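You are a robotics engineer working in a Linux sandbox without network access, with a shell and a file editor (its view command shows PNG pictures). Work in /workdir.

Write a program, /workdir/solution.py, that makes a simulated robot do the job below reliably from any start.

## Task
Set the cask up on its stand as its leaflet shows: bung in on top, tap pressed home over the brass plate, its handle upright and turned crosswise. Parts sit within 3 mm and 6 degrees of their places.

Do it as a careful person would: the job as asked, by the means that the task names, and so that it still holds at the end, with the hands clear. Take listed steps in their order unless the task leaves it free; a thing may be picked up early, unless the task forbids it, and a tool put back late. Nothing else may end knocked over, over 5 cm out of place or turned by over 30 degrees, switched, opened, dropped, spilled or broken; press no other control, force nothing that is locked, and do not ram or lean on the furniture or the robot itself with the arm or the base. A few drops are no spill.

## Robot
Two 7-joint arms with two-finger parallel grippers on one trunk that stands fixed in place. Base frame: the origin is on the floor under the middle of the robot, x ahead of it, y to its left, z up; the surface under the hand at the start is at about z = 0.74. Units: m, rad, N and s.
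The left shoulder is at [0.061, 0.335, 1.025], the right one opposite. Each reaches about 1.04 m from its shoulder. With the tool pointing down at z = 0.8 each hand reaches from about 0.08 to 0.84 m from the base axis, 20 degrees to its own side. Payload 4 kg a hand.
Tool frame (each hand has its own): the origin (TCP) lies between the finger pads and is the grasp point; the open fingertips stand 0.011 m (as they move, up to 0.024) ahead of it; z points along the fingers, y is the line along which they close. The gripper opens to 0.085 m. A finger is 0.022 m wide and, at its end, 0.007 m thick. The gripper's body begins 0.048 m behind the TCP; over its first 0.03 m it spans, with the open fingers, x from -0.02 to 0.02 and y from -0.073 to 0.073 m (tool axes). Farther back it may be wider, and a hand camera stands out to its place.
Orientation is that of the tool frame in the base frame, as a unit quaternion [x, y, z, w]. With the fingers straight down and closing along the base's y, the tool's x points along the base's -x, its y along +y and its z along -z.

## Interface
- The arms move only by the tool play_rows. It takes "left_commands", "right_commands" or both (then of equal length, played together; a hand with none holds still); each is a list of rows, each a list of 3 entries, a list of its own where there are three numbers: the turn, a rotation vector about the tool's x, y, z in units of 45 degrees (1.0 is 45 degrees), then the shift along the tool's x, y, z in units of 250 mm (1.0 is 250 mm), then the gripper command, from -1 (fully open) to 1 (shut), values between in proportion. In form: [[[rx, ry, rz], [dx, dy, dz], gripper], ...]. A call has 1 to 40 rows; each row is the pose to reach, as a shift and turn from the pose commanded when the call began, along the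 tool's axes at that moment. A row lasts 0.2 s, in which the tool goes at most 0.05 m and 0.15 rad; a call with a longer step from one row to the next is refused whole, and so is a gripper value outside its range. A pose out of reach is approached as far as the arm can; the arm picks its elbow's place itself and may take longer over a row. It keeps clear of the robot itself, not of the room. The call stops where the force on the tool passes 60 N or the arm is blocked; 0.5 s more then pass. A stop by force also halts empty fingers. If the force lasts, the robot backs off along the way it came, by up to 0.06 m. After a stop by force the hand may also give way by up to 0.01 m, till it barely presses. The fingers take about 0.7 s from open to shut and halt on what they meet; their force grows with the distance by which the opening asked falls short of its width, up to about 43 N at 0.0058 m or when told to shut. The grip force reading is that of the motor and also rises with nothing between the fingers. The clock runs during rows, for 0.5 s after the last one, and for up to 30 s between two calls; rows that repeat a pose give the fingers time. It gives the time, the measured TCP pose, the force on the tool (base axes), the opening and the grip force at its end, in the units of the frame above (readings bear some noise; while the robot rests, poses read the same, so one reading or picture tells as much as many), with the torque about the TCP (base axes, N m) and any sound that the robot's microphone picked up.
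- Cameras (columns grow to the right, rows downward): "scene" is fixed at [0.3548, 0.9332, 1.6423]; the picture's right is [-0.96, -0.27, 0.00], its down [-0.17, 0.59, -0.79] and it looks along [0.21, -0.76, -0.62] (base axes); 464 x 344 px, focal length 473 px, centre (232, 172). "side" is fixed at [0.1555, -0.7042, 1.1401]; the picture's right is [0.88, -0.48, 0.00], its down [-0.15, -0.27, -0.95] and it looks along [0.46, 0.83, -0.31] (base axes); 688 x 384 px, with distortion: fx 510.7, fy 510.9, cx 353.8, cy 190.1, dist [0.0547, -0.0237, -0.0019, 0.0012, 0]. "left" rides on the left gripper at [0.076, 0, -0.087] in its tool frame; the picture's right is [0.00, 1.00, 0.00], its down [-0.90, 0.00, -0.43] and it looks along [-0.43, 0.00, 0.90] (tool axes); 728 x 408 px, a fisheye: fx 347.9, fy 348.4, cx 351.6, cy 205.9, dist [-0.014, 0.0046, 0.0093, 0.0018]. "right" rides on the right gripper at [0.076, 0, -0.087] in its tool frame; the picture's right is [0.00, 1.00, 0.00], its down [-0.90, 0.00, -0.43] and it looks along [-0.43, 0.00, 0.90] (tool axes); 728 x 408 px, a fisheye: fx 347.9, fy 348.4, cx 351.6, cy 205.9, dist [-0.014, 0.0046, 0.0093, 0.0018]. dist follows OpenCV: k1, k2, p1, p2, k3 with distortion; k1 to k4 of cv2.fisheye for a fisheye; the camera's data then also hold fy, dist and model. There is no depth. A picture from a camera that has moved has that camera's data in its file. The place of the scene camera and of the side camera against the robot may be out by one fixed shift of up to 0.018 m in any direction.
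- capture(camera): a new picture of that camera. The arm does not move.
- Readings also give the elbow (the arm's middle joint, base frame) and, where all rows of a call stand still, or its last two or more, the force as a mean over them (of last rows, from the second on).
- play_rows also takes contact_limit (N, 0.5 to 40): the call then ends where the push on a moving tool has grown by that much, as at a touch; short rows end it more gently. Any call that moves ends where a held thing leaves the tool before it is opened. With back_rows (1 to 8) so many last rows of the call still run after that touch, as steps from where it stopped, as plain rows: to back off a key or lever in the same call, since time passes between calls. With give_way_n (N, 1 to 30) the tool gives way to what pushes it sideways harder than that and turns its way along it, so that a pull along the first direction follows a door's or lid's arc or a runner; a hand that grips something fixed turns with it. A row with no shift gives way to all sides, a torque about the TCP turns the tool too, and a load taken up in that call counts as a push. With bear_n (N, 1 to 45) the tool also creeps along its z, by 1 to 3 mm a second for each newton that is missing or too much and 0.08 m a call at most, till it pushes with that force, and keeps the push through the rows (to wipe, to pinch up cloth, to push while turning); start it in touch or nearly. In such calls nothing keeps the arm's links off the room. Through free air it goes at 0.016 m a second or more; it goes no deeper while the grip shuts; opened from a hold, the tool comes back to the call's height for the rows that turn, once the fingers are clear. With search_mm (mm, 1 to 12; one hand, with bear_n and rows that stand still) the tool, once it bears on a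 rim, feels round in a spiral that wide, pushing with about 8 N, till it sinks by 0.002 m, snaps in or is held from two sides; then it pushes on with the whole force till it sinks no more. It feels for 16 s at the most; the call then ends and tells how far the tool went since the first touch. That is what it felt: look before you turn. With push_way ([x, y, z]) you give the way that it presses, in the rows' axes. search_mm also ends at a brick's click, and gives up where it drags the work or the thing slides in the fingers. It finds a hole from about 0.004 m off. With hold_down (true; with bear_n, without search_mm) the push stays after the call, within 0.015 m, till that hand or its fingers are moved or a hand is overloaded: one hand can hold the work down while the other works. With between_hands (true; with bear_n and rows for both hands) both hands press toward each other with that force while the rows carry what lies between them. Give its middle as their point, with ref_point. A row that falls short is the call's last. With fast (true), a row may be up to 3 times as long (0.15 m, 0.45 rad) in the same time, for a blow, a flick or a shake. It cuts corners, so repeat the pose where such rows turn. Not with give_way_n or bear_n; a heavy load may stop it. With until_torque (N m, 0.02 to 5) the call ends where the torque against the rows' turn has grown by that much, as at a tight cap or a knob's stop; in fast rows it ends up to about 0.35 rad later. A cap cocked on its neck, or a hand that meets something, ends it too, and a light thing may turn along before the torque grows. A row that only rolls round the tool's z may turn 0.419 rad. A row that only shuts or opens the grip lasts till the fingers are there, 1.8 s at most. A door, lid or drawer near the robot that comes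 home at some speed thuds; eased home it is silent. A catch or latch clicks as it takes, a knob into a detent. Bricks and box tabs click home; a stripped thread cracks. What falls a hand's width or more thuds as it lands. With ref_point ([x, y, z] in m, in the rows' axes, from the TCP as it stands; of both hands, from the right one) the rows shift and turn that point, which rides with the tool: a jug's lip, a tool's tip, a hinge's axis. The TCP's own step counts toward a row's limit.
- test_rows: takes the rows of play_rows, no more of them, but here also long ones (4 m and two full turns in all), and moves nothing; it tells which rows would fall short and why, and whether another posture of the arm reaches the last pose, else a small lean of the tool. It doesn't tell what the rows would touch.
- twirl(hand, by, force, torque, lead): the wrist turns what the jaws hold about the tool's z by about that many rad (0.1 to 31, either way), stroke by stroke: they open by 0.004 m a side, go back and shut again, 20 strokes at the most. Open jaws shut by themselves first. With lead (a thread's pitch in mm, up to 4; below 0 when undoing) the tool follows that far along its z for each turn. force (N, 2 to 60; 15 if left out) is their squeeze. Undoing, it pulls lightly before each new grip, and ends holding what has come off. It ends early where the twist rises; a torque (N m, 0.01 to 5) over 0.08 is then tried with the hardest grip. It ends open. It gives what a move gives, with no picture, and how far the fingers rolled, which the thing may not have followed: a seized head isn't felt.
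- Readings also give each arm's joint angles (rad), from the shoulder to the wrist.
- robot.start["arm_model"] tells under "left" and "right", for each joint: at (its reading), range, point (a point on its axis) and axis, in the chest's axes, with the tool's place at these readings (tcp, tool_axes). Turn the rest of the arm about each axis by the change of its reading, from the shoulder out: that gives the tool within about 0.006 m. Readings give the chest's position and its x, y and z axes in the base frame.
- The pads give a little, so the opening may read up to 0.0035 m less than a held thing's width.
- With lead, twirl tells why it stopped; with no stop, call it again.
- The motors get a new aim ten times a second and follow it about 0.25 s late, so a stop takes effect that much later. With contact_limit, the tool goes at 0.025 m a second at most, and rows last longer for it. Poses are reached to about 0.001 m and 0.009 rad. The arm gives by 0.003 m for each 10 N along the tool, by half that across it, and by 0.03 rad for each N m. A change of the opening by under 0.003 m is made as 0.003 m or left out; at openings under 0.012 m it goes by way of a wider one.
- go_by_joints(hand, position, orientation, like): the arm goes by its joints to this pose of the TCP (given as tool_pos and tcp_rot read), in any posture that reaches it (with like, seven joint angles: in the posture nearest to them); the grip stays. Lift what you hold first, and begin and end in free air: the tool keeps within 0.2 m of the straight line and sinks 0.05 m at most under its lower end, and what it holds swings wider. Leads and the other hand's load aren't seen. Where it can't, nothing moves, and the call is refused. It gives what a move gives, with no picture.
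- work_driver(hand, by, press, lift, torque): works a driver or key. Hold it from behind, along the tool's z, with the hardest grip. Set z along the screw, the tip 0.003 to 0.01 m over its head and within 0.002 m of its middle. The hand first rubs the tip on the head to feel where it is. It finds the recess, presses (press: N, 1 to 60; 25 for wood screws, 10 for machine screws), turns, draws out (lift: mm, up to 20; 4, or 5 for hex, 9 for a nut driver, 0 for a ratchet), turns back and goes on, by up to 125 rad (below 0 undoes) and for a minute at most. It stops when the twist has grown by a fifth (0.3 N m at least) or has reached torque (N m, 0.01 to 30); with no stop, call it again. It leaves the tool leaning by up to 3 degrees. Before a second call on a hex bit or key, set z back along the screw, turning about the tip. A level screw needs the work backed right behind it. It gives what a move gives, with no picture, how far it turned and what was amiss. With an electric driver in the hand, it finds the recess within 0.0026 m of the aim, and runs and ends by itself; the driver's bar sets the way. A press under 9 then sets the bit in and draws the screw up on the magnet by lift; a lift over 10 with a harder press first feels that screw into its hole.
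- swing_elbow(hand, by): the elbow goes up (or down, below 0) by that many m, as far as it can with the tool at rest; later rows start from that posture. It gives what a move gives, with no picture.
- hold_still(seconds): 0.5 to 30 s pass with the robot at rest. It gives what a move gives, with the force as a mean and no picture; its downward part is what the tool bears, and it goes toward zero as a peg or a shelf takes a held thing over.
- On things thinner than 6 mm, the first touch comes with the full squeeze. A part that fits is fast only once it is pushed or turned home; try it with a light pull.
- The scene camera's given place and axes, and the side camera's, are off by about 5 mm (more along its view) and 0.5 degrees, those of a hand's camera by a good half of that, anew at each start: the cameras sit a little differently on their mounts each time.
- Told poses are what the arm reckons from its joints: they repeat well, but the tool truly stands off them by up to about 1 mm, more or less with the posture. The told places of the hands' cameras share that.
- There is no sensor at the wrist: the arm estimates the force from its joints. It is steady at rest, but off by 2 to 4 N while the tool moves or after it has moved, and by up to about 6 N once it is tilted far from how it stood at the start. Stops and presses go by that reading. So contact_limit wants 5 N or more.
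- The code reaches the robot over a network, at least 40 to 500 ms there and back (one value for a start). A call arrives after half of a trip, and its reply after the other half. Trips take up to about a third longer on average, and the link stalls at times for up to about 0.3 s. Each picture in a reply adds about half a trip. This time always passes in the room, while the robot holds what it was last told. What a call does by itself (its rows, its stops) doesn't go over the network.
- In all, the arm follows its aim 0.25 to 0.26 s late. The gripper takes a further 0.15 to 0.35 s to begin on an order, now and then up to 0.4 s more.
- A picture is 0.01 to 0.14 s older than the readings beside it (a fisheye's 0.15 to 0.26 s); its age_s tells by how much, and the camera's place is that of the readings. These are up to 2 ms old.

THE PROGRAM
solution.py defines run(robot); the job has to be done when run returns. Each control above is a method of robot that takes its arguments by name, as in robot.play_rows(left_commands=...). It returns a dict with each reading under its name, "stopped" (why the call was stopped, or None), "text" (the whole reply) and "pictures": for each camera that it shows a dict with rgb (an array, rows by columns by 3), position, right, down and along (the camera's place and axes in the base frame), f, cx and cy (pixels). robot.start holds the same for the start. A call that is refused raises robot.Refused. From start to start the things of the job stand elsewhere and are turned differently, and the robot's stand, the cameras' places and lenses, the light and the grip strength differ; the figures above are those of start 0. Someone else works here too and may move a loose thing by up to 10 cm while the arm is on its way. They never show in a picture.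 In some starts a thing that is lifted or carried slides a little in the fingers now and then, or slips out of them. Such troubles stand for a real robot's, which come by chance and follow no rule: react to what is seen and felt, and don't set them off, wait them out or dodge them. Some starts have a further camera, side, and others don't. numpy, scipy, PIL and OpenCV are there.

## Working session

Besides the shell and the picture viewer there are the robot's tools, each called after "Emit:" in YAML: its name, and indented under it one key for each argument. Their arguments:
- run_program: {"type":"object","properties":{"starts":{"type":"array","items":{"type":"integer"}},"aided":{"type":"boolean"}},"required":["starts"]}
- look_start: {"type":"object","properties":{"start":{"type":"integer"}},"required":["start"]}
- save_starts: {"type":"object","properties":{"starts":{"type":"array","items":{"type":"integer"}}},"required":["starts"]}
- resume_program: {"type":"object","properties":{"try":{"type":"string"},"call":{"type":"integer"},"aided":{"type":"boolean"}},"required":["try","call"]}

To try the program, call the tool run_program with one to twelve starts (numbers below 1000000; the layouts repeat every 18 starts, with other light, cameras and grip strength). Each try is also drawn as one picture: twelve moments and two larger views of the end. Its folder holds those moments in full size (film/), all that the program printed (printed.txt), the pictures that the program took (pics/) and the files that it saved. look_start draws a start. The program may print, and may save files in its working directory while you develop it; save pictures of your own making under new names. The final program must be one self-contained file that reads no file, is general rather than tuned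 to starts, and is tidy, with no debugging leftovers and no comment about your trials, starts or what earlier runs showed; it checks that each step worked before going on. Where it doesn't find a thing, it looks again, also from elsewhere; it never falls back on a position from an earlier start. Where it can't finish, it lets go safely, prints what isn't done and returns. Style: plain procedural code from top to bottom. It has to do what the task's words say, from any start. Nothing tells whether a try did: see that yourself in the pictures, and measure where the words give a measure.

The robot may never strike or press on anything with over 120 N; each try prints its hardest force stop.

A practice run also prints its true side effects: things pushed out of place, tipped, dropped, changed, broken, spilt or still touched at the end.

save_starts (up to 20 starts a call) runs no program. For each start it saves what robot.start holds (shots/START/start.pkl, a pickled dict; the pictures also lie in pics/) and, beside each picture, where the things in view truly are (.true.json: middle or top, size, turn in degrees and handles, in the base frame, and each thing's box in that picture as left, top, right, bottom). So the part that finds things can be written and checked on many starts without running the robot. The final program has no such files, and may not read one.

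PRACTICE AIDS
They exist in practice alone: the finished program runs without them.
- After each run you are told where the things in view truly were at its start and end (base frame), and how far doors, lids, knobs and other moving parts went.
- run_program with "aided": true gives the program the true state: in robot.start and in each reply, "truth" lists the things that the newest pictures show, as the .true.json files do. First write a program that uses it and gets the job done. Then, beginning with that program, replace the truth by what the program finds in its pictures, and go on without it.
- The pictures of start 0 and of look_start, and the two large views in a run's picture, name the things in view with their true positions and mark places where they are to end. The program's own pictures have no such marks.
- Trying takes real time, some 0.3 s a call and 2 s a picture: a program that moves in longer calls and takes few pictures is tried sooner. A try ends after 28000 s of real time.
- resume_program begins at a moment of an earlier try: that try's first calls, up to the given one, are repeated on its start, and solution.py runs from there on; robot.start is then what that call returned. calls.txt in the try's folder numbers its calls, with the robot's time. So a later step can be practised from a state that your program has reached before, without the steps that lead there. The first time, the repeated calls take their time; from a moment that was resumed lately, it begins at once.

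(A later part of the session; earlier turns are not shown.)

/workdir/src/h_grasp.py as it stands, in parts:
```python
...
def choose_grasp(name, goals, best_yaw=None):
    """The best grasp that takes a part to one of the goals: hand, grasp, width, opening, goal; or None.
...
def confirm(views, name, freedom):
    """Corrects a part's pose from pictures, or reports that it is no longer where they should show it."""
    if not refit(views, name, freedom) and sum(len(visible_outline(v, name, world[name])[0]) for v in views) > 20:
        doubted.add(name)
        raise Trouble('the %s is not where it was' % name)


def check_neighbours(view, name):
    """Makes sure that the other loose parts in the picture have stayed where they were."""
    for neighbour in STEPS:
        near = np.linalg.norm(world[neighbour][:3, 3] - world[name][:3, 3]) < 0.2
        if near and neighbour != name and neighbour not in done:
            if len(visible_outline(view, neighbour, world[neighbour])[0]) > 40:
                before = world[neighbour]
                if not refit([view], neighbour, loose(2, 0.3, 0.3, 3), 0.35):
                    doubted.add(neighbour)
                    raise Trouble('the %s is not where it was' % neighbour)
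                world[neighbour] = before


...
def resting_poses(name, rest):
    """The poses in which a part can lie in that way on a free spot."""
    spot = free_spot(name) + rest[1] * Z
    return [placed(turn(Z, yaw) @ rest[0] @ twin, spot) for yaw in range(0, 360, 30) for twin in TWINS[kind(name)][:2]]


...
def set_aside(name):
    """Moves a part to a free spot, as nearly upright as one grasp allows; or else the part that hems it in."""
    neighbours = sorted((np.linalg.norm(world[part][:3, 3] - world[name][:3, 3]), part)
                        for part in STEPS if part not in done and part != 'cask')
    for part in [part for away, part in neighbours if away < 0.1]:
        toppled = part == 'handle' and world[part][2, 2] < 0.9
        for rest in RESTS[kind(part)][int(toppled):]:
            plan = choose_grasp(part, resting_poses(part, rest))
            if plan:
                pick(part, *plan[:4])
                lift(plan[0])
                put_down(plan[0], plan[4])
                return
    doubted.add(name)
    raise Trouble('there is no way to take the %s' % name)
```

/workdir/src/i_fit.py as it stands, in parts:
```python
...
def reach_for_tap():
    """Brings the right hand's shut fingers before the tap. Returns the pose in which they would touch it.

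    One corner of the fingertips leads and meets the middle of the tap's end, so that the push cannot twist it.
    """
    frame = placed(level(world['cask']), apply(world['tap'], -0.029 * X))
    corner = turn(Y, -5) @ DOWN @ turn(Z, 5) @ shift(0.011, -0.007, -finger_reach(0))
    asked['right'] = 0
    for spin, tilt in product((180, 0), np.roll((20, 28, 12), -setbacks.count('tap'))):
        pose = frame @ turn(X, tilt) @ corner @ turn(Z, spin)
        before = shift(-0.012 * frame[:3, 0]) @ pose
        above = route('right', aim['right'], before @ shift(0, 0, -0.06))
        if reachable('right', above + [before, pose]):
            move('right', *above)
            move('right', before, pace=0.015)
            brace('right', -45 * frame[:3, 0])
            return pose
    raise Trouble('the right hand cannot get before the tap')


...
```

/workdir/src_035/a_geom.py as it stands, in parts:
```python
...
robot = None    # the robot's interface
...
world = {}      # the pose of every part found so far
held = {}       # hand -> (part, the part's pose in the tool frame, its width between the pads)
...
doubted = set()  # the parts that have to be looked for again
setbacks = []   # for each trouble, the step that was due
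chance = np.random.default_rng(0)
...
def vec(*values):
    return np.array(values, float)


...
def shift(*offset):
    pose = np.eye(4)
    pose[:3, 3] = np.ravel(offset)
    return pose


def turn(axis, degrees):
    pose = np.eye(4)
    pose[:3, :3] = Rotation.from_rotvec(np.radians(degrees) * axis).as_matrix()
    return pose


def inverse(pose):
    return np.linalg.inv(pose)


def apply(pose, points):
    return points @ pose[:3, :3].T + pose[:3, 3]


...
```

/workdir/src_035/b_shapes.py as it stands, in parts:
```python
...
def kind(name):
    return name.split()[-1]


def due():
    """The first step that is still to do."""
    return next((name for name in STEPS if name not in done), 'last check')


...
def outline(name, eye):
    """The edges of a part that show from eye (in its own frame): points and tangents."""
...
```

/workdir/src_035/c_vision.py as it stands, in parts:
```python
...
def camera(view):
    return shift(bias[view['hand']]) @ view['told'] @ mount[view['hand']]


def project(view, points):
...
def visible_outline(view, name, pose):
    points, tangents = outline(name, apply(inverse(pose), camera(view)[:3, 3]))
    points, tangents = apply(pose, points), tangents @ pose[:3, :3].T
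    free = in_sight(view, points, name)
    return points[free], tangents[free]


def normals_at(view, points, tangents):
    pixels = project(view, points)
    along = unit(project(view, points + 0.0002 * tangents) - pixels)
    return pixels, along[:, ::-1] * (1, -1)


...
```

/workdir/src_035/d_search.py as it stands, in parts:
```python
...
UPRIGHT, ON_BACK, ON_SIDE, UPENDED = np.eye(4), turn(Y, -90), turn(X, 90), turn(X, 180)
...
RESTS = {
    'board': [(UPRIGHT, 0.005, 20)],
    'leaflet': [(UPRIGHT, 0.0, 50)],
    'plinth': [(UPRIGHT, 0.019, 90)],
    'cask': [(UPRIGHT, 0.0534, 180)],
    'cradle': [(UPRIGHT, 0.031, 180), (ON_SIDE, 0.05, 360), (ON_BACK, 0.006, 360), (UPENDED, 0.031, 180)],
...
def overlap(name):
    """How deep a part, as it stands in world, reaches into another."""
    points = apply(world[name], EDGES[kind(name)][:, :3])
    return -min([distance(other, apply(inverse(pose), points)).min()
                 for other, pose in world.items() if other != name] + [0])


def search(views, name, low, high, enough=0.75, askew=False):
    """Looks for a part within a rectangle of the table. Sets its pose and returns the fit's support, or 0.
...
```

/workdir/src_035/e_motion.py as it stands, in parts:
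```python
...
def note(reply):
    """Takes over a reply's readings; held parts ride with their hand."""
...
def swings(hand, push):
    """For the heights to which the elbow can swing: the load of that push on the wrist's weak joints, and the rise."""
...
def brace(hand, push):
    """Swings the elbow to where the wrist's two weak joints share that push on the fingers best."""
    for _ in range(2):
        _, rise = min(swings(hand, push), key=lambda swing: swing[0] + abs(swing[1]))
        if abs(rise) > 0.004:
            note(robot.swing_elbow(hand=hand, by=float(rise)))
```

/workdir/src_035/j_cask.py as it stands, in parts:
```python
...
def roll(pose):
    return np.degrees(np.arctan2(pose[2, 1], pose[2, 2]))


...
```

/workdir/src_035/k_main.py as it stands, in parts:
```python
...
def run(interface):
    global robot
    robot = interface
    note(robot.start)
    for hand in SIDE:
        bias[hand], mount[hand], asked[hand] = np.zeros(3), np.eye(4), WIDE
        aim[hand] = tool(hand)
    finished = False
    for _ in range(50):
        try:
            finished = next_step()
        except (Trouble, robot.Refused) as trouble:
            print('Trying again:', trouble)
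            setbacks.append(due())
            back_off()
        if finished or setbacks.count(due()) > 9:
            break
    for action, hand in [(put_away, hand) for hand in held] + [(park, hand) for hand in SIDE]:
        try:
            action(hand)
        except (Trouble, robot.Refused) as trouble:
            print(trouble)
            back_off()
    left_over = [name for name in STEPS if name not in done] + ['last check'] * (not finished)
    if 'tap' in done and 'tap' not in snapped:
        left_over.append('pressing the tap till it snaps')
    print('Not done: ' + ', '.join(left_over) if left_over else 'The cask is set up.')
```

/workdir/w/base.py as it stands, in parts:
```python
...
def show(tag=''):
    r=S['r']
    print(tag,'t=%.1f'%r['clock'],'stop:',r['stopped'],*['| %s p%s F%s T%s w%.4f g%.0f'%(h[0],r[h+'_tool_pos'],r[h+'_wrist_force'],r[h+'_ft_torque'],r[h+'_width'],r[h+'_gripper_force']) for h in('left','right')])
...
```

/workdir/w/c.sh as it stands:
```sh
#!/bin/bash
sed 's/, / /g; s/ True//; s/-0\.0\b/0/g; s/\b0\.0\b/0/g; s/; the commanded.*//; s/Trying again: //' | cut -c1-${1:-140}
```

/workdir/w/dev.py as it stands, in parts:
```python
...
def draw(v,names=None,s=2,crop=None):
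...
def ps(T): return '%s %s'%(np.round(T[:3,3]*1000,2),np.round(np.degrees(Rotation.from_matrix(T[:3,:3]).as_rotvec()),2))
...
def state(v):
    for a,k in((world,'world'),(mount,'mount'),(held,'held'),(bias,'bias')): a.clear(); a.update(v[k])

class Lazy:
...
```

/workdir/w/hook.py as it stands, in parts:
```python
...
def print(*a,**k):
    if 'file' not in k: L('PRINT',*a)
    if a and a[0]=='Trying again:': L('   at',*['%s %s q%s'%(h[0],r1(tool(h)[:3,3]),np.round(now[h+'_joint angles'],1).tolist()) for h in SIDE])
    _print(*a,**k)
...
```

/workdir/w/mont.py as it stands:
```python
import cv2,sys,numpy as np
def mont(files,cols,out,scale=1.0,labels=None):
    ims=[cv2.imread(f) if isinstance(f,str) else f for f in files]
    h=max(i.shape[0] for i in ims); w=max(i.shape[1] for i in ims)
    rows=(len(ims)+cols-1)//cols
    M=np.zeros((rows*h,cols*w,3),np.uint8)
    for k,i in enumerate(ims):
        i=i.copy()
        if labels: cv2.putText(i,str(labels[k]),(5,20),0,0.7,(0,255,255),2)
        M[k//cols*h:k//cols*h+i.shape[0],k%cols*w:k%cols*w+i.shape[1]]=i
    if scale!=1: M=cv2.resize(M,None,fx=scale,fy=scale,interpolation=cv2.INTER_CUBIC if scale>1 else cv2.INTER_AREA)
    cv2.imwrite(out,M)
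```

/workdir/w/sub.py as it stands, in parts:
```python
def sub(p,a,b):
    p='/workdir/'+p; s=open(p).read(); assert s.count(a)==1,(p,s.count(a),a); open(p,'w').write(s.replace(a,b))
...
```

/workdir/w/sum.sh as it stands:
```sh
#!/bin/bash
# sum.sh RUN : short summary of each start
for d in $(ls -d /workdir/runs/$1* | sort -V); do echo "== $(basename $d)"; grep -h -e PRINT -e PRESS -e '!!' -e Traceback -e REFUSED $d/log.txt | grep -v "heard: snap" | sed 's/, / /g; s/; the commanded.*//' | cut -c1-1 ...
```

```bash
cd /workdir; cat src/d_search.py
```

```text
# ---------------------------------------------------------------- searching

UPRIGHT, ON_BACK, ON_SIDE, UPENDED = np.eye(4), turn(Y, -90), turn(X, 90), turn(X, 180)
# the ways in which a part can lie: orientation, the height of its origin, the span of distinct yaws
RESTS = {
    'board': [(UPRIGHT, 0.005, 20)],
    'leaflet': [(UPRIGHT, 0.0, 50)],
    'plinth': [(UPRIGHT, 0.019, 90)],
    'cask': [(UPRIGHT, 0.0534, 180)],
    'cradle': [(UPRIGHT, 0.031, 180), (ON_SIDE, 0.05, 360), (ON_BACK, 0.006, 360), (UPENDED, 0.031, 180)],
    'tap': [(UPRIGHT, 0.011, 360), (ON_SIDE, 0.011, 360), (ON_BACK, 0.029, 180)],
    'handle': [(UPRIGHT, 0.025, 180), (ON_BACK, 0.006, 360), (ON_SIDE, 0.018, 360), (UPENDED, 0.025, 180)],
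    'bung': [(UPRIGHT, 0.015, 1), (ON_BACK, 0.016, 360), (UPENDED, 0.015, 1)],
}


def ground(points):
    """The height of the table, board or plinth under points."""
    height = np.full(points.shape[:-1], TABLE)
    for name, half in (('board', (0.165, 0.385, 0.005)), ('plinth', (0.105, 0.07, 0.009))):
        if name in world:
            local = apply(inverse(world[name]), points)
            height[(np.abs(local[..., :2]) < half[:2]).all(-1)] += 2 * half[2]
    return height


def prepare(view):
    """Adds to a view what searching needs: edge strength and direction, busy spots, the board's green."""
    if 'green' in view:
        return
    image = cv2.GaussianBlur(view['image'], (0, 0), 0.6)
    dx, dy = (cv2.Sobel(image, -1, *order) / 8 for order in ((1, 0), (0, 1)))
    xx, yy, xy = (dx * dx).sum(2), (dy * dy).sum(2), (dx * dy).sum(2)
    strength = np.clip((np.sqrt(xx + yy) / (image.mean(2) + 40) - 0.012) / 0.04, 0, 1)
    angle = np.arctan2(2 * xy, xx - yy) / 2
    total, cosine, sine = (cv2.blur(strength * part, (61, 61)) for part in (1, np.cos(2 * angle), np.sin(2 * angle)))
    colours = view['image'][::6, ::6].reshape(-1, 3) + 10
    colours = colours[(colours[:, 1] > min(70, colours[:, 1].mean())) & (colours[:, 1] < 262)]
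    warmth = colours[:, 0] / colours[:, 1]
    view.update(strength=strength, angle=angle, busy=total - np.hypot(cosine, sine) > 0.03,
                green=np.median(colours[warmth <= np.percentile(warmth, 15)], 0))


def edge_maps(view, spread):
    """For eight directions, how near each pixel is to an edge that faces that way."""
    if ('edges', spread) not in view:
        disc = cv2.getStructuringElement(cv2.MORPH_ELLIPSE, (2 * spread - 1,) * 2)
        maps = [view['strength'] * np.cos(view['angle'] - k * np.pi / 8) ** 10 for k in range(8)]
        maps = np.stack([cv2.blur(cv2.dilate(one, disc), (3, 3)) for one in maps])
        view['edges', spread] = (100 * (maps - 0.4 * np.roll(maps, 4, 0))).astype(np.int8)
    return view['edges', spread]


def might_be(view, name, points):
    """Whether the picture shows that part's kind of wood at points, judged against the green board."""
    prepare(view)
    column, row = np.clip(project(view, points).round().astype(int), 0, np.array(view['busy'].shape[::-1]) - 1).T
    red, green, _ = np.log((view['image'][row, column] + 10) / view['green']).T
    if kind(name) in ('board', 'leaflet'):
        return np.ones(len(points), bool)
    dark = (red - green > 0.12) & (green < 0.2)
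    wood = dark if kind(name) in ('plinth', 'cradle', 'handle') else (red - green > 0.06) | (green > 0.2)
    return wood & (view['busy'][row, column] | (SIZE[kind(name)] > 0.07))


def score_places(view, name, orientation, places, step):
    """How well the part's outline meets the picture's edges at each of some neighbouring places."""
    middle, eye = places.mean(0), camera(view)[:3, 3]
    pose = placed(orientation, middle)
    points, tangents = outline(name, apply(inverse(pose), eye))
    every = 1 + len(points) // 70
    points, tangents = apply(pose, points[::every]), tangents[::every] @ pose[:3, :3].T
    total = len(points)
    if SIZE[kind(name)] > 0.1:
        free = in_sight(view, points, name)
        points, tangents = points[free], tangents[free]
    if len(points) < 10:
        return 0
    pixels, normals = normals_at(view, points, tangents)
    slopes = np.stack([project(view, points + 0.01 * a) - project(view, points - 0.01 * a) for a in (X, Y, Z)])
    pixels = (pixels + np.tensordot((places - middle) / 0.02, slopes, 1)).round().astype(int)
    spread = int(np.clip(0.55 * step * view['focal'][0] / np.linalg.norm(eye - middle) + 1, 2, 6))
    maps = edge_maps(view, spread)
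    facing = np.round(np.arctan2(normals[:, 1], normals[:, 0]) * 8 / np.pi).astype(int) % 8
    inside = (pixels >= 0).all(-1) & (pixels < maps.shape[:0:-1]).all(-1)
    pixels *= inside[..., None]
    return (maps[facing, pixels[..., 1], pixels[..., 0]] * inside).sum(1, dtype=float) / (100 * max(len(points), total / 2))


def candidates(views, name, rest, low, high):
    """The most promising poses of a part lying in one way within a rectangle, best first."""
    orientation, height, span = rest
    step = float(np.clip(SIZE[kind(name)] / 11, 0.003, 0.008))
    grid = np.stack(np.meshgrid(np.arange(low[0], high[0], step), np.arange(low[1], high[1], step), [0.0]), -1)
    places = grid.reshape(-1, 3)
    small = SIZE[kind(name)] < 0.1
    places[:, 2] = height + (ground(places) if small else TABLE)
    wood = np.array([might_be(view, name, places) for view in views])
    framed = np.array([in_frame(view, project(view, places)) for view in views])
    keep = (wood & framed).sum(0) > 0.4 * framed.sum(0)
    places, wood, seen = places[keep], wood[:, keep], framed[:, keep]
    if small and len(places):
        seen = np.array([in_sight(view, places, name) for view in views])
    keep = (wood & seen).sum(0) > 0.7 * seen.sum(0)
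    places, seen = places[keep], seen[:, keep]
    count = int(np.ceil(np.radians(span) * SIZE[kind(name)] / (2 * step)))
    turns = [turn(Z, span * ((k + 0.5) / count - 0.5)) @ orientation for k in range(count)]
    scores = np.zeros((count, len(places)))
    tiles = np.unique(places[:, :2] // (16 * step), axis=0, return_inverse=True)[1].ravel()
    for tile in np.unique(tiles):
        here = np.flatnonzero(tiles == tile)
        away = vec(*[np.linalg.norm(camera(view)[:3, 3] - places[here[0]]) for view in views])
        best = np.argsort(-seen[:, here].mean(1) / away)[:4]
        for view, visible in zip([views[i] for i in best], seen[best][:, here]):
            if visible.any():
                for k in range(count):
                    scores[k, here] += visible * score_places(view, name, turns[k], places[here], step)
        scores[:, here] /= seen[best][:, here].sum(0) + 0.3
    found = []
    while len(found) < 5 and scores.size and scores.max() > 0.15:
        k, best = np.unravel_index(scores.argmax(), scores.shape)
        found.append((scores[k, best], placed(turns[k], places[best])))
        alike = np.abs(np.arange(count) - k) <= count // 8 + 1
        scores[np.ix_(alike, np.linalg.norm(places - places[best], axis=1) < 0.012)] = 0
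    return found


def overlap(name):
    """How deep a part, as it stands in world, reaches into another."""
    points = apply(world[name], EDGES[kind(name)][:, :3])
    return -min([distance(other, apply(inverse(pose), points)).min()
                 for other, pose in world.items() if other != name] + [0])


def search(views, name, low, high, enough=0.75, askew=False):
    """Looks for a part within a rectangle of the table. Sets its pose and returns the fit's support, or 0.

    With askew, it may also lie propped against something.
    """
    before = world.pop(name, None)
    best, best_pose = 0.5, None
    groups = [[rest] for rest in RESTS[kind(name)]]
    if askew and name != 'cask':
        groups += [[(turn(axis, angle) @ orientation, height + 0.003, 360) for axis in (X, Y) for angle in (20, -20)]
                   for orientation, height, _ in RESTS[kind(name)]]
    for group in groups if views else ():
        found = [one for rest in group for one in candidates(views, name, rest, low, high)]
        found = sorted(found, key=lambda one: -one[0])[:8]
        for score, world[name] in found:
            if score > 0.7 * found[0][0]:
                support = fit(views, {name: loose(5, 0.3, 0.3, 8)}, (6, 4, 3, 2))[name] if len(group) == 1 else 0
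                if support < enough:
                    support = fit(views, {name: loose(4, 3, 8, 8)}, (6, 4, 3, 2, 2))[name] - 0.03
                if support > best and overlap(name) < 0.004:
                    best, best_pose = support, world[name]
        world.pop(name, None)
        if best > enough:
            break
    if best_pose is not None or before is not None:
        world[name] = before if best_pose is None else best_pose
    return best if best_pose is not None else 0


def find_roll(views):
    """Rolls the cask's pose till its bung hole lies on the dark spot, or out of sight. Returns whether it did."""
    spots = vec(*[(x, 0, 0.055) for x in (0, 0.005, -0.005, 0.016, -0.016)], (0, 0.006, 0.0547), (0, -0.006, 0.0547))
    shades = {}
    for angle in range(-180, 180, 3):
        pose = world['cask'] @ turn(X, angle)
        points, seen = apply(pose, spots), []
        for view in views:
            facing = unit(camera(view)[:3, 3] - points[0]) @ pose[:3, 2] > 0.3
            if facing and in_sight(view, points, 'cask').all():
                column, row = project(view, points).round().astype(int).T
                red = view['image'][row, column, 0]
                seen.append(red[[0, 1, 2, 5, 6]].mean() / (red[3:5].min() + 1))
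        if seen:
            shades[angle] = np.mean(seen)
    dark = [a for a in shades if shades[a] < min(0.65, min(shades.values()) + 0.08)]
    change = min(dark, key=lambda a: abs(a - np.median(dark)), default=0)
    if all(angle in shades for angle in range(-12, 13, 3)) and min(shades.values()) > 0.8:
        change = np.median(list(shades)) + 180
    if abs(change) <= (3 if 0 in shades else 24):
        return False
    world['cask'] = world['cask'] @ turn(X, change)
    return True


def refit(views, name, freedom, enough=0.55):
    """Corrects a part's pose from pictures. Returns False, changing nothing, if it is not there."""
    before, results = world[name], []
    for spans in ((5, 3, 2, 2), (14, 10, 6, 4, 2, 2)):
        world[name] = before
        support = fit(views, {name: freedom}, spans)[name]
        if name == 'cask' and support > 0.4 and 'bung' not in done and find_roll(views):
            support = fit(views, {name: freedom}, (4, 3, 2, 2))[name]
        results.append((support - 0.02 * len(results), world[name]))
        if support > 0.85:
            break
    support, pose = max(results, key=lambda result: result[0])
    world[name] = pose if support > enough else before
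    return support > enough
```

```bash
cd /workdir; cat > w/t19.py <<'E'
exec(open('/workdir/w/dev.py').read())
V=Lazy('048_start4'); ims=[]
for n,m in ((225,225),(226,229),(227,229),(228,229),(229,232),(230,232)):
    state(V[m]); print(n,ps(world['handle']),[t for t in V[n]['truth'] if 'handle' in t['name']][0]['centre'])
    c=vec(0.516,-0.169,0.764); world['x']=shift(c); im=draw(V[n],[],s=3); del world['x']
    if m!=232: im=draw(V[n],['handle'],s=3)
    q=project(V[n],c); ims.append(cv2.getRectSubPix(im,(330,330),tuple((q*3).tolist())))
cv2.imwrite('/workdir/w/m1.png',np.vstack([np.hstack(ims[:3]),np.hstack(ims[3:])]))
E
python3 w/t19.py
```

```text
225 [ 499.89 -159.66  775.73] [-81.17 -46.62  46.48] [0.516, -0.169, 0.764]Traceback (most recent call last):
  File "/workdir/w/t19.py", line 5, in <module>
    c=vec(0.516,-0.169,0.764); world['x']=shift(c); im=draw(V[n],[],s=3); del world['x']
                                                       ~~~~^^^^^^^^^^^^^
  File "<string>", line 16, in draw
  File "/workdir/src/c_vision.py", line 69, in visible_outline
    free = in_sight(view, points, name)
  File "/workdir/src/c_vision.py", line 56, in in_sight
    near = free & (np.linalg.norm(points + along[:, None] * ways - pose[:3, 3], axis=1) < SIZE[kind(other)] + 0.003)
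                                                                                          ~~~~^^^^^^^^^^^^^
KeyError: 'x'
```

View /workdir/w/m1.png

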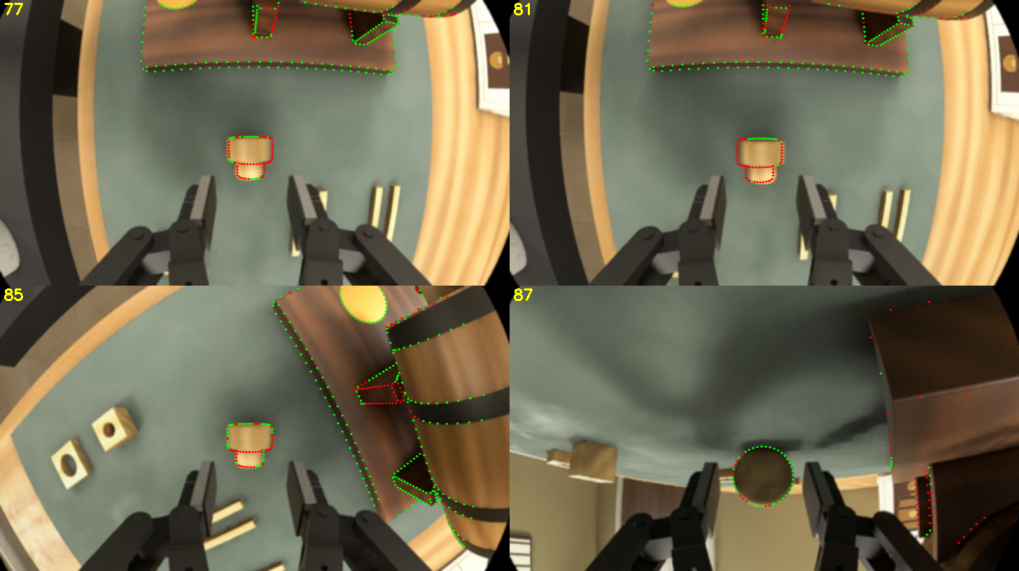

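```bash
cd /workdir; cat > w/t19.py <<'E'
exec(open('/workdir/w/dev.py').read())
V=Lazy('048_start4'); ims=[]
for n,m in ((224,224),(225,225),(226,229),(227,229),(228,229),(230,229)):
    state(V[m]); print(n,ps(world['handle']))
    c=vec(0.516,-0.169,0.764); im=draw(V[n],['handle'],s=3)
    q=project(V[n],c); ims.append(cv2.getRectSubPix(im,(330,300),tuple((q*3).tolist())))
cv2.imwrite('/workdir/w/m1.png',np.vstack([np.hstack(ims[:3]),np.hstack(ims[3:])]))
E
python3 w/t19.py
```

```text
224 [ 500.68 -160.49  799.69] [-80.74 -46.67  46.54]
225 [ 499.89 -159.66  775.73] [-81.17 -46.62  46.48]
226 [656.24 -45.37 768.59] [-64.83 -69.16 -67.71]
227 [656.24 -45.37 768.59] [-64.83 -69.16 -67.71]
228 [656.24 -45.37 768.59] [-64.83 -69.16 -67.71]
230 [656.24 -45.37 768.59] [-64.83 -69.16 -67.71]
```

View /workdir/w/m1.png

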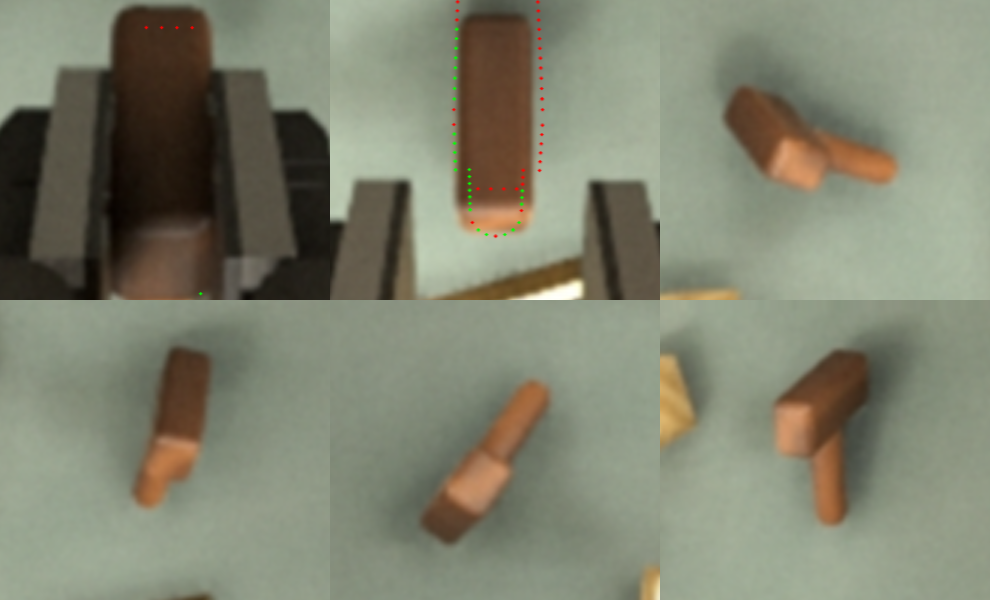

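```bash
cd /workdir; cat > w/t19.py <<'E'
exec(open('/workdir/w/dev.py').read())
V=Lazy('048_start4'); ims=[]
for ns,m in (((226,227,228),229),((229,230,231),232)):
  state(V[m]); print(ps(world['handle']),overlap('handle'))
  for n in ns:
    P,T=visible_outline(V[n],'handle',world['handle']); tot=len(outline('handle',apply(inverse(world['handle']),camera(V[n])[:3,3]))[0]); print(n,len(P),tot)
    im=draw(V[n],['handle'],s=3)
    q=project(V[n],world['handle'][:3,3]); ims.append(cv2.getRectSubPix(im,(330,240),tuple((q*3).tolist())))
cv2.imwrite('/workdir/w/m1.png',np.vstack([np.hstack(ims[:3]),np.hstack(ims[3:])]))
E
python3 w/t19.py; grep -h "search" runs/0[2-4]*/log.txt | awk '{print $3,$4,$5}' | sed 's/ (.*//' | awk '{n=$1; v=$NF; b=int(v*20)/20; c[n" "b]++} END{for(k in c) print k,c[k]}' | sort | awk '{a[$1]=a[$1]" "$2":"$3} END{for(k in a) print k,a[k]}'
```

```text
[656.24 -45.37 768.59] [-64.83 -69.16 -67.71] 0.0037054824016811063
226 21 81
227 15 80
228 0 81
[575.87  61.68 793.02] [  3.22   3.79 -89.85] 0
229 27 50
230 0 67
231 0 72
search(views,  0:4
first  0.85:2 0.9:23 0.95:19
board:  0.6:3 0.65:2 0.7:10 0.75:5 0.8:6 0.85:5 0.95:9
plinth:  0.5:3 0.6:3 0.65:3 0.7:3 0.75:3 0.8:1 0.85:7 0.9:4 0.95:11 1:2
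line  0:4
cask:  0:117 0.9:2 0.95:40
leaflet:  0.75:4 0.8:7 0.85:15 0.9:9 0.95:5
bung:  0.8:5 0.85:6 0.9:27 0.95:7
second  0:4 0.55:1 0.65:1 0.9:18 0.95:28
tap:  0.7:1 0.8:1 0.85:3 0.9:37 0.95:5
handle:  0.6:1 0.7:1 0.75:1 0.85:4 0.9:11 0.95:29
```

View /workdir/w/m1.png

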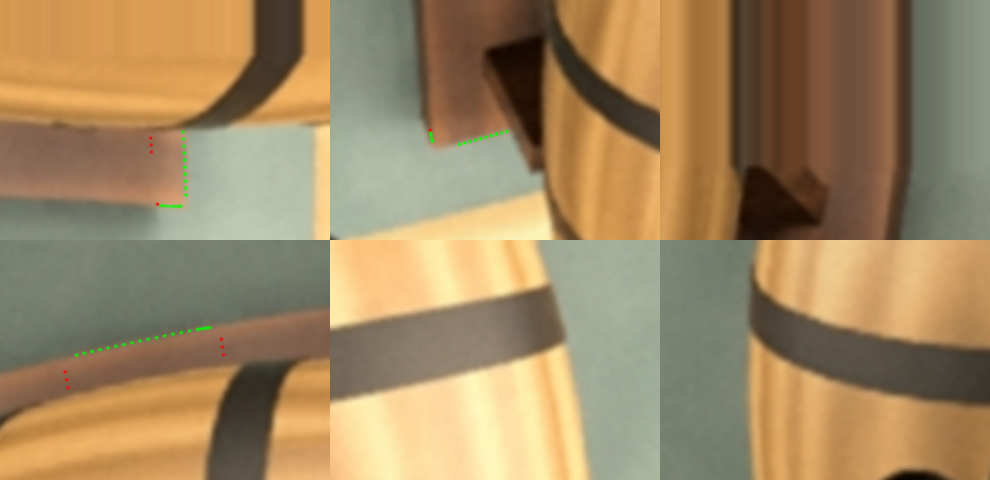

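```bash
cd /workdir; python3 - <<'E'
exec(open('/workdir/w/sub.py').read())
sub('src/d_search.py',"""    'handle': [(UPRIGHT, 0.025, 180), (ON_BACK, 0.006, 360), (ON_SIDE, 0.018, 360), (UPENDED, 0.025, 180)],
    'bung': [(UPRIGHT, 0.015, 1), (ON_BACK, 0.016, 360), (UPENDED, 0.015, 1)],
""","""    'handle': [(UPRIGHT, 0.025, 180), (ON_BACK, 0.006, 360), (turn(X, 66), 0.0135, 360), (ON_SIDE, 0.018, 360),
               (UPENDED, 0.025, 180)],
    'bung': [(UPRIGHT, 0.015, 1), (ON_BACK, 0.016, 360), (turn(Y, -63), 0.0146, 360), (UPENDED, 0.015, 1)],
""")
sub('src/d_search.py',"""                if support > best and overlap(name) < 0.004:
""","""                support *= min(1, points_shown(views, name) / 90)
                if support > best and overlap(name) < 0.004:
""")
sub('src/c_vision.py',"def normals_at(",'''def points_shown(views, name):
    """How many points of a part's outline the pictures should show."""
    return sum(len(visible_outline(view, name, world[name])[0]) for view in views)


def normals_at(''')
sub('src/h_grasp.py',"sum(len(visible_outline(v, name, world[name])[0]) for v in views) > 20","points_shown(views, name) > 20")
sub('src/h_grasp.py',"len(visible_outline(view, neighbour, world[neighbour])[0]) > 40","points_shown([view], neighbour) > 40")
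sub('src/h_grasp.py',"""        toppled = part == 'handle' and world[part][2, 2] < 0.9
        for rest in RESTS[kind(part)][int(toppled):]:
            plan = choose_grasp(part, resting_poses(part, rest))
            if plan:
""","""        rests = RESTS[kind(part)]
        if part == 'handle' and world[part][2, 2] < 0.9:    # it stands badly on its stem, so laying it flat comes first
            rests = rests[1::-1] + rests[2:]
        for rest in rests:
            plan = choose_grasp(part, resting_poses(part, rest))
            if plan:
                setbacks.append(due())
""")
sub('src/e_motion.py','''share that push on the fingers best."""''','''share that push best. Returns their load (N m)."""''')
sub('src/e_motion.py',"""            note(robot.swing_elbow(hand=hand, by=float(rise)))
""","""            note(robot.swing_elbow(hand=hand, by=float(rise)))
    return next(swings(hand, push), (np.inf,))[0]
""")
sub('src/i_fit.py',"np.roll((20, 28, 12), -setbacks.count('tap'))","np.roll((20, 12, 45, 28), -(setbacks.count('tap') // 2))")
sub('src/i_fit.py',"""            brace('right', -45 * frame[:3, 0])
            return pose
""","""            if brace('right', -45 * frame[:3, 0]) < 10 + 0.3 * setbacks.count('tap'):
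                return pose
""")
sub('src/a_geom.py',"setbacks = []   # for each trouble, the step that was due","setbacks = []   # for each trouble or detour, the step that was due")
E
grep -n "setbacks" src/*.py | cut -c1-150
cat > w/t19.py <<'E'
exec(open('/workdir/w/dev.py').read())
V=Lazy('048_start4')
for ns,m in (((226,227,228),226),((229,230,231),229),((56,57,58),56)):
  state(V[m]); held.clear(); vs=[V[n] for n in ns]; spot=vec(0.5,-0.16,0.77) if m>100 else vec(0.62,-0.15,0.77); t=time.time()
  s=search(vs,'handle',spot-(0.24,0.17,0),spot+(0.24,0.17,0)); print('%.2f'%s,ps(world['handle']),points_shown(vs,'handle'),'%.0fs'%(time.time()-t))
E
python3 w/t19.py
```

```text
src/a_geom.py:34:setbacks = []   # for each trouble or detour, the step that was due
src/h_grasp.py:85:        costs += 0.4 * setbacks.count(due()) * chance.random(costs.shape)
src/h_grasp.py:256:                setbacks.append(due())
src/i_fit.py:38:    ease = min(4, setbacks.count(name))
src/i_fit.py:55:    return name == 'bung' or name in snapped or turned < 2.6 + 0.3 * min(4, setbacks.count(name))
src/i_fit.py:301:    for spin, tilt in product((180, 0), np.roll((20, 12, 45, 28), -(setbacks.count('tap') // 2))):
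src/i_fit.py:308:            if brace('right', -45 * frame[:3, 0]) < 10 + 0.3 * setbacks.count('tap'):
src/i_fit.py:327:    if 'tap' not in snapped and setbacks.count('tap') < 6:
src/i_fit.py:341:    anchor, enough = tool(hand), force(hand)[2] + (44 if 'bung' in setbacks else 32)
src/k_main.py:104:            setbacks.append(due())
src/k_main.py:106:        if finished or setbacks.count(due()) > 9:
0.95 [ 515.39 -169.06  763.46] [  39.01  -67.82 -104.53] 240 9s
0.98 [ 515.85 -169.04  763.53] [  38.99  -67.87 -104.51] 129 7s
0.64 [ 589.5  -194.43  766.2 ] [95.54  8.72 -5.56] 234 11s
```

```bash
cd /workdir; grep -h -e "heard" runs/0[34]*/log.txt | sed 's/.*heard: //; s/[],].*//' | sort | uniq -c; for d in runs/048*; do grep -h -e "heard: snap" -e BUNG -e "MISFIT bung" -e "SEATED bung" $d/log.txt | w/c.sh 400 | sed 's/B \[.*bung/bung/' | tr '\n' '|' | cut -c1-420; echo; done
```

```text
     20 snap'
      2 thud'
410     !! 301 ['heard: snap']|566 SEATED bung bung[31 2 908] y92 t1|592 BUNG pressed max F 31.8|612 SEATED bung bung[32 2 901] y92 t1|612 MISFIT bung 0.5 mm 0.2 deg [0.5 0 0]|

557     !! 399 ['heard: snap']|718 SEATED bung bung[31 1 902] y118 t0|739 BUNG pressed max F 32.0|757 SEATED bung bung[32 1 902] y118 t1|757 MISFIT bung 0.4 mm 0.5 deg [0.4 0 0]|830 SEATED bung bung[30 1 902] y118 t0|830 MISFIT bung 0.3 mm 0.8 deg [0.3 0 0]|

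420     !! 332 ['heard: snap']|592 SEATED bung bung[28 1 902] y-70 t0|615 BUNG pressed max F 35.1|634 SEATED bung bung[28 1 902] y-70 t0|634 MISFIT bung 0 mm 0.5 deg [0 0 0]|

460     !! 319 ['heard: snap']|684 SEATED bung bung[29 3 909] y-93 t3|710 BUNG pressed max F 35.2|726 SEATED bung bung[30 3 902] y-93 t3|726 MISFIT bung 0.3 mm 0.6 deg [0.3 0 0]|796 SEATED bung bung[30 -1 902] y-93 t1|796 MISFIT bung 0.4 mm 0.7 deg [0.4 0 0]|

469     !! 278 ['heard: snap']|679 SEATED bung bung[29 -1 902] y-146 t2|706 BUNG pressed max F 35.3|734 SEATED bung bung[30 -2 902] y-146 t2|734 MISFIT bung 0.1 mm 0.4 deg [-0.1 0 0]|838 SEATED bung bung[30 2 902] y-146 t2|838 MISFIT bung 0.1 mm 1.9 deg [-0.1 0 0]|

457     !! 303 ['heard: snap']|
```

```bash
cd /workdir; python3 - <<'E'
exec(open('/workdir/w/sub.py').read())
sub('src/i_fit.py',"setbacks.count('tap') < 6:","setbacks.count('tap') < 10:")
sub('src/k_main.py',"setbacks.count(due()) > 9:","setbacks.count(due()) > 13:")
sub('src/k_main.py',"for _ in range(50):","for _ in range(60):")
E
w/mk.sh w/hook.py; rm -rf runs/02* runs/03[0-4]*; df -h /workdir | tail -1
```

```text
/dev/vda        252G  3.3G   78G   5% /
```

Emit:
run_program:
  starts: [4,19,20,21,25,26]
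  aided: true

```text
start 4: the program ran to its end; ended at 778 s after 508 calls; force stops 0; side effects: none; picture: runs/049_start4/film.png
truly, at the start (base frame, m): cask cradle middle [0.589, -0.2, 0.781], turned -90.0 degrees; cask cradle middle [0.664, -0.2, 0.781], turned -90.0 degrees; small oak cask middle [0.559, 0.22, 0.803], turned -90.0 degrees; tap handle middle [0.732, -0.173, 0.765], turned -171.0 degrees; wooden bung middle [0.519, -0.279, 0.765], turned -152.0 degrees; wooden cask tap middle [0.47, -0.16, 0.761], turned -90.0 degrees; cask plinth middle [0.559, 0.0, 0.759], turned -90.0 degrees; cask work board middle [0.559, 0.0, 0.756], turned -90.0 degrees
truly, at the end (base frame, m): cask cradle middle [0.549, 0.001, 0.786], turned -90.0 degrees; cask cradle middle [0.629, 0.0, 0.786], turned -90.0 degrees; small oak cask middle [0.589, 0.001, 0.848], turned -91.0 degrees; tap handle middle [0.502, 0.002, 0.852], turned -91.0 degrees; wooden bung middle [0.589, 0.002, 0.902], turned -59.0 degrees; wooden cask tap middle [0.511, 0.002, 0.848], turned -91.0 degrees; chocolate carton middle [0.484, 0.745, 0.75], turned -90.0 degrees
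Trying again: the right arm was stopped: stopped in row 4 (right hand): the held thing left the tool; the commanded pose is now the measured one
Trying again: the right arm was stopped: stopped in row 11 (right hand): the held thing left the tool; the commanded pose is now the measured one
Trying again: the bung is not where it was
The cask is set up.
778 s robot, 832 s real, done 6 setbacks ['first cradle', 'handle', 'bung']

start 19: the program ran to its end; ended at 679 s after 423 calls; force stops 0; side effects: none; picture: runs/049_start19/film.png
truly, at the start (base frame, m): cask cradle middle [0.489, -0.2, 0.781], turned -90.0 degrees; cask cradle middle [0.564, -0.2, 0.781], turned -90.0 degrees; small oak cask middle [0.459, 0.22, 0.803], turned -90.0 degrees; tap handle middle [0.478, -0.32, 0.775], turned -168.0 degrees; wooden bung middle [0.472, -0.116, 0.765], turned -151.0 degrees; wooden cask tap middle [0.37, -0.16, 0.761], turned -90.0 degrees; cask plinth middle [0.459, 0.0, 0.759], turned -90.0 degrees; cask work board middle [0.459, 0.0, 0.756], turned -90.0 degrees; cask leaflet middle [0.775, 0.044, 0.873], turned -82.0 degrees
truly, at the end (base frame, m): cask cradle middle [0.449, 0.001, 0.786], turned -90.0 degrees; cask cradle middle [0.529, 0.001, 0.786], turned -90.0 degrees; small oak cask middle [0.489, 0.001, 0.848], turned -90.0 degrees; tap handle middle [0.402, 0.001, 0.852], turned -90.0 degrees; wooden bung middle [0.488, 0.002, 0.902], turned -16.0 degrees; wooden cask tap middle [0.411, 0.001, 0.848], turned -90.0 degrees; sealed tea tin middle [0.504, 0.745, 0.751], turned -90.0 degrees; chocolate carton middle [0.384, 0.745, 0.75], turned -90.0 degrees; cask plinth middle [0.459, 0.001, 0.759], turned -90.0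 degrees
The cask is set up.
679 s robot, 786 s real, done 6 setbacks []

start 20: the program ran to its end; ended at 649 s after 521 calls; force stops 0; side effects: none; picture: runs/049_start20/film.png
truly, at the start (base frame, m): cask cradle middle [0.489, -0.15, 0.781], turned -90.0 degrees; cask cradle middle [0.564, -0.15, 0.781], turned -90.0 degrees; small oak cask middle [0.459, 0.27, 0.803], turned -90.0 degrees; tap handle middle [0.397, -0.345, 0.765], turned 135.0 degrees; wooden bung middle [0.446, -0.26, 0.765], turned 144.0 degrees; wooden cask tap middle [0.37, -0.11, 0.761], turned -90.0 degrees; cask plinth middle [0.459, 0.05, 0.759], turned -90.0 degrees; cask leaflet middle [0.748, 0.17, 0.873], turned -92.0 degrees; cask work board middle [0.459, 0.05, 0.756], turned -90.0 degrees
truly, at the end (base frame, m): cask cradle middle [0.449, 0.051, 0.786], turned -90.0 degrees; cask cradle middle [0.529, 0.051, 0.786], turned -90.0 degrees; small oak cask middle [0.49, 0.051, 0.848], turned -90.0 degrees; tap handle middle [0.403, 0.05, 0.852], turned -91.0 degrees; wooden bung middle [0.49, 0.05, 0.902], turned -156.0 degrees; wooden cask tap middle [0.411, 0.051, 0.848], turned -90.0 degrees
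Trying again: the cask does not sit right
Trying again: the cask does not sit right
The cask is set up.
649 s robot, 774 s real, done 6 setbacks ['cask', 'cask']

start 21: the program ran to its end; ended at 658 s after 504 calls; force stops 0; side effects: none; picture: runs/049_start21/film.png
truly, at the start (base frame, m): cask cradle middle [0.539, -0.15, 0.781], turned -90.0 degrees; cask cradle middle [0.614, -0.15, 0.781], turned -90.0 degrees; small oak cask middle [0.509, 0.27, 0.803], turned -90.0 degrees; tap handle middle [0.543, -0.302, 0.775], turned -5.0 degrees; wooden bung middle [0.596, -0.27, 0.765], turned 85.0 degrees; wooden cask tap middle [0.42, -0.11, 0.761], turned -90.0 degrees; cask plinth middle [0.509, 0.05, 0.759], turned -90.0 degrees; cask work board middle [0.509, 0.05, 0.756], turned -90.0 degrees
truly, at the end (base frame, m): cask cradle middle [0.499, 0.051, 0.786], turned -90.0 degrees; cask cradle middle [0.579, 0.051, 0.786], turned -90.0 degrees; small oak cask middle [0.539, 0.051, 0.848], turned -90.0 degrees; tap handle middle [0.452, 0.052, 0.852], turned 90.0 degrees; wooden bung middle [0.539, 0.051, 0.902], turned -55.0 degrees; wooden cask tap middle [0.461, 0.052, 0.848], turned -90.0 degrees
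Trying again: the bung is not where it was
Trying again: the bung has slid too far in the fingers
The cask is set up.
658 s robot, 786 s real, done 6 setbacks ['bung', 'bung']

start 25: the program ran to its end; ended at 718 s after 506 calls; force stops 0; side effects: none; picture: runs/049_start25/film.png
truly, at the start (base frame, m): cask cradle middle [0.539, -0.15, 0.781], turned -90.0 degrees; cask cradle middle [0.614, -0.15, 0.781], turned -90.0 degrees; small oak cask middle [0.509, 0.27, 0.803], turned -90.0 degrees; tap handle middle [0.554, -0.23, 0.775], turned 157.0 degrees; wooden bung middle [0.345, -0.153, 0.765], turned 37.0 degrees; wooden cask tap middle [0.42, -0.11, 0.761], turned -90.0 degrees; cask plinth middle [0.509, 0.05, 0.759], turned -90.0 degrees; cask work board middle [0.509, 0.05, 0.756], turned -90.0 degrees
truly, at the end (base frame, m): cask cradle middle [0.498, 0.051, 0.786], turned -90.0 degrees; cask cradle middle [0.578, 0.051, 0.786], turned 90.0 degrees; small oak cask middle [0.538, 0.051, 0.848], turned -90.0 degrees; tap handle middle [0.451, 0.051, 0.852], turned -90.0 degrees; wooden bung middle [0.538, 0.053, 0.901], turned 83.0 degrees; wooden cask tap middle [0.46, 0.051, 0.848], turned -90.0 degrees
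Trying again: the right arm was stopped: stopped in row 5 (right hand): the held thing left the tool; the commanded pose is now the measured one
The cask is set up.
718 s robot, 830 s real, done 6 setbacks ['first cradle', 'first cradle', 'first cradle']

start 26: the program ran to its end; ended at 846 s after 526 calls; force stops 0; side effects: none; picture: runs/049_start26/film.png
truly, at the start (base frame, m): cask cradle middle [0.489, -0.1, 0.781], turned -90.0 degrees; cask cradle middle [0.564, -0.1, 0.781], turned -90.0 degrees; small oak cask middle [0.459, 0.32, 0.803], turned -90.0 degrees; tap handle middle [0.594, 0.061, 0.775], turned 58.0 degrees; wooden bung middle [0.558, -0.203, 0.765], turned 123.0 degrees; wooden cask tap middle [0.37, -0.06, 0.761], turned -90.0 degrees; cask plinth middle [0.459, 0.1, 0.759], turned -90.0 degrees; cask work board middle [0.459, 0.1, 0.756], turned -90.0 degrees; cask leaflet middle [0.831, 0.17, 0.873], turned -104.0 degrees
truly, at the end (base frame, m): cask cradle middle [0.448, 0.101, 0.786], turned -90.0 degrees; cask cradle middle [0.528, 0.101, 0.786], turned -90.0 degrees; small oak cask middle [0.488, 0.101, 0.848], turned -90.0 degrees; tap handle middle [0.401, 0.101, 0.852], turned -90.0 degrees; wooden bung middle [0.489, 0.101, 0.902], turned 168.0 degrees; wooden cask tap middle [0.41, 0.101, 0.848], turned -90.0 degrees; cask plinth middle [0.458, 0.101, 0.759], turned -90.0 degrees
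Trying again: the right arm was stopped: stopped in row 1 (right hand): the held thing left the tool; the commanded pose is now the measured one
Trying again: the tap is not where it was
Trying again: the cask does not sit right
The cask is set up.
846 s robot, 920 s real, done 6 setbacks ['second cradle', 'tap', 'cask']
```

```bash
cd /workdir; w/sum.sh 049 | grep -v -e "PRINT The cask" -e "s robot"
```

```text
== 049_start4
98     !! 60 ['stopped in row 4 (right hand): the held thing left the tool
99 PRINT Trying again: the right arm was stopped: stopped in row 4 (right hand): the held thing left the tool
458 PRESS snap True forces [(-14 19) (-18 22) (-5 6) (-4 6) (0 2)] cap ([64 48] [41 40])
522     !! 348 ['heard: thud' 'stopped in row 11 (right hand): the held thing left the tool
525 PRINT Trying again: the right arm was stopped: stopped in row 11 (right hand): the held thing left the tool
627 PRINT Trying again: the bung is not where it was
773 SEATED bung B [559 1] y-90 | cask[30 0 848] y-91 t90 tap[-48 1 848] y-91 t90 hand[-57 1 852] y-91 t1 bung[30 1 902] y-59 t1
== 049_start19
449 PRESS snap True forces [(-4 6) (-5 7) (-5 7) (-4 6) (-3 2)] cap ([98 48] [41 45])
674 SEATED bung B [459 1] y-90 | cask[30 0 848] y-90 t90 tap[-48 0 848] y-90 t90 hand[-57 0 852] y-90 t1 bung[29 1 902] y-16 t2
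== 049_start20
237 PRINT Trying again: the cask does not sit right
287 PRINT Trying again: the cask does not sit right
452 PRESS snap True forces [(-26 28) (-29 30) (-4 4) (-4 4) (-1 1)] cap ([99 44] [42 43])
644 SEATED bung B [459 51] y-90 | cask[31 0 848] y-90 t90 tap[-48 0 848] y-90 t90 hand[-56 -1 852] y-91 t2 bung[31 -1 902] y-156 t0
== 049_start21
362 PRESS snap True forces [(-6 6) (-4 5) (-4 6) (-4 5) (-2 2)] cap ([79 45] [39 43])
471 PRINT Trying again: the bung is not where it was
538 PRINT Trying again: the bung has slid too far in the fingers
654 SEATED bung B [509 51] y-90 | cask[30 0 848] y-90 t90 tap[-48 1 848] y-90 t90 hand[-57 1 852] y90 t2 bung[30 0 902] y-55 t1
== 049_start25
87     !! 57 ['stopped in row 5 (right hand): the held thing left the tool
89 PRINT Trying again: the right arm was stopped: stopped in row 5 (right hand): the held thing left the tool
504 PRESS snap True forces [(-29 30) (-32 32) (-3 1) (-3 3) (-1 -1)] cap ([81 45] [39 43])
713 SEATED bung B [508 51] y-90 | cask[30 0 848] y-90 t90 tap[-48 0 848] y-90 t90 hand[-57 0 852] y-90 t2 bung[30 2 901] y83 t2
== 049_start26
165     !! 100 ['stopped in row 1 (right hand): the held thing left the tool
166 PRINT Trying again: the right arm was stopped: stopped in row 1 (right hand): the held thing left the tool
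351 PRINT Trying again: the tap is not where it was
518 PRESS snap True forces [(-16 21) (-17 25) (-3 3) (-3 6) (0 1)] cap ([85 47] [41 43])
749 PRINT Trying again: the cask does not sit right
841 SEATED bung B [458 101] y-90 | cask[30 0 848] y-90 t90 tap[-48 0 848] y-90 t90 hand[-57 0 852] y-90 t1 bung[31 0 902] y168 t1
```

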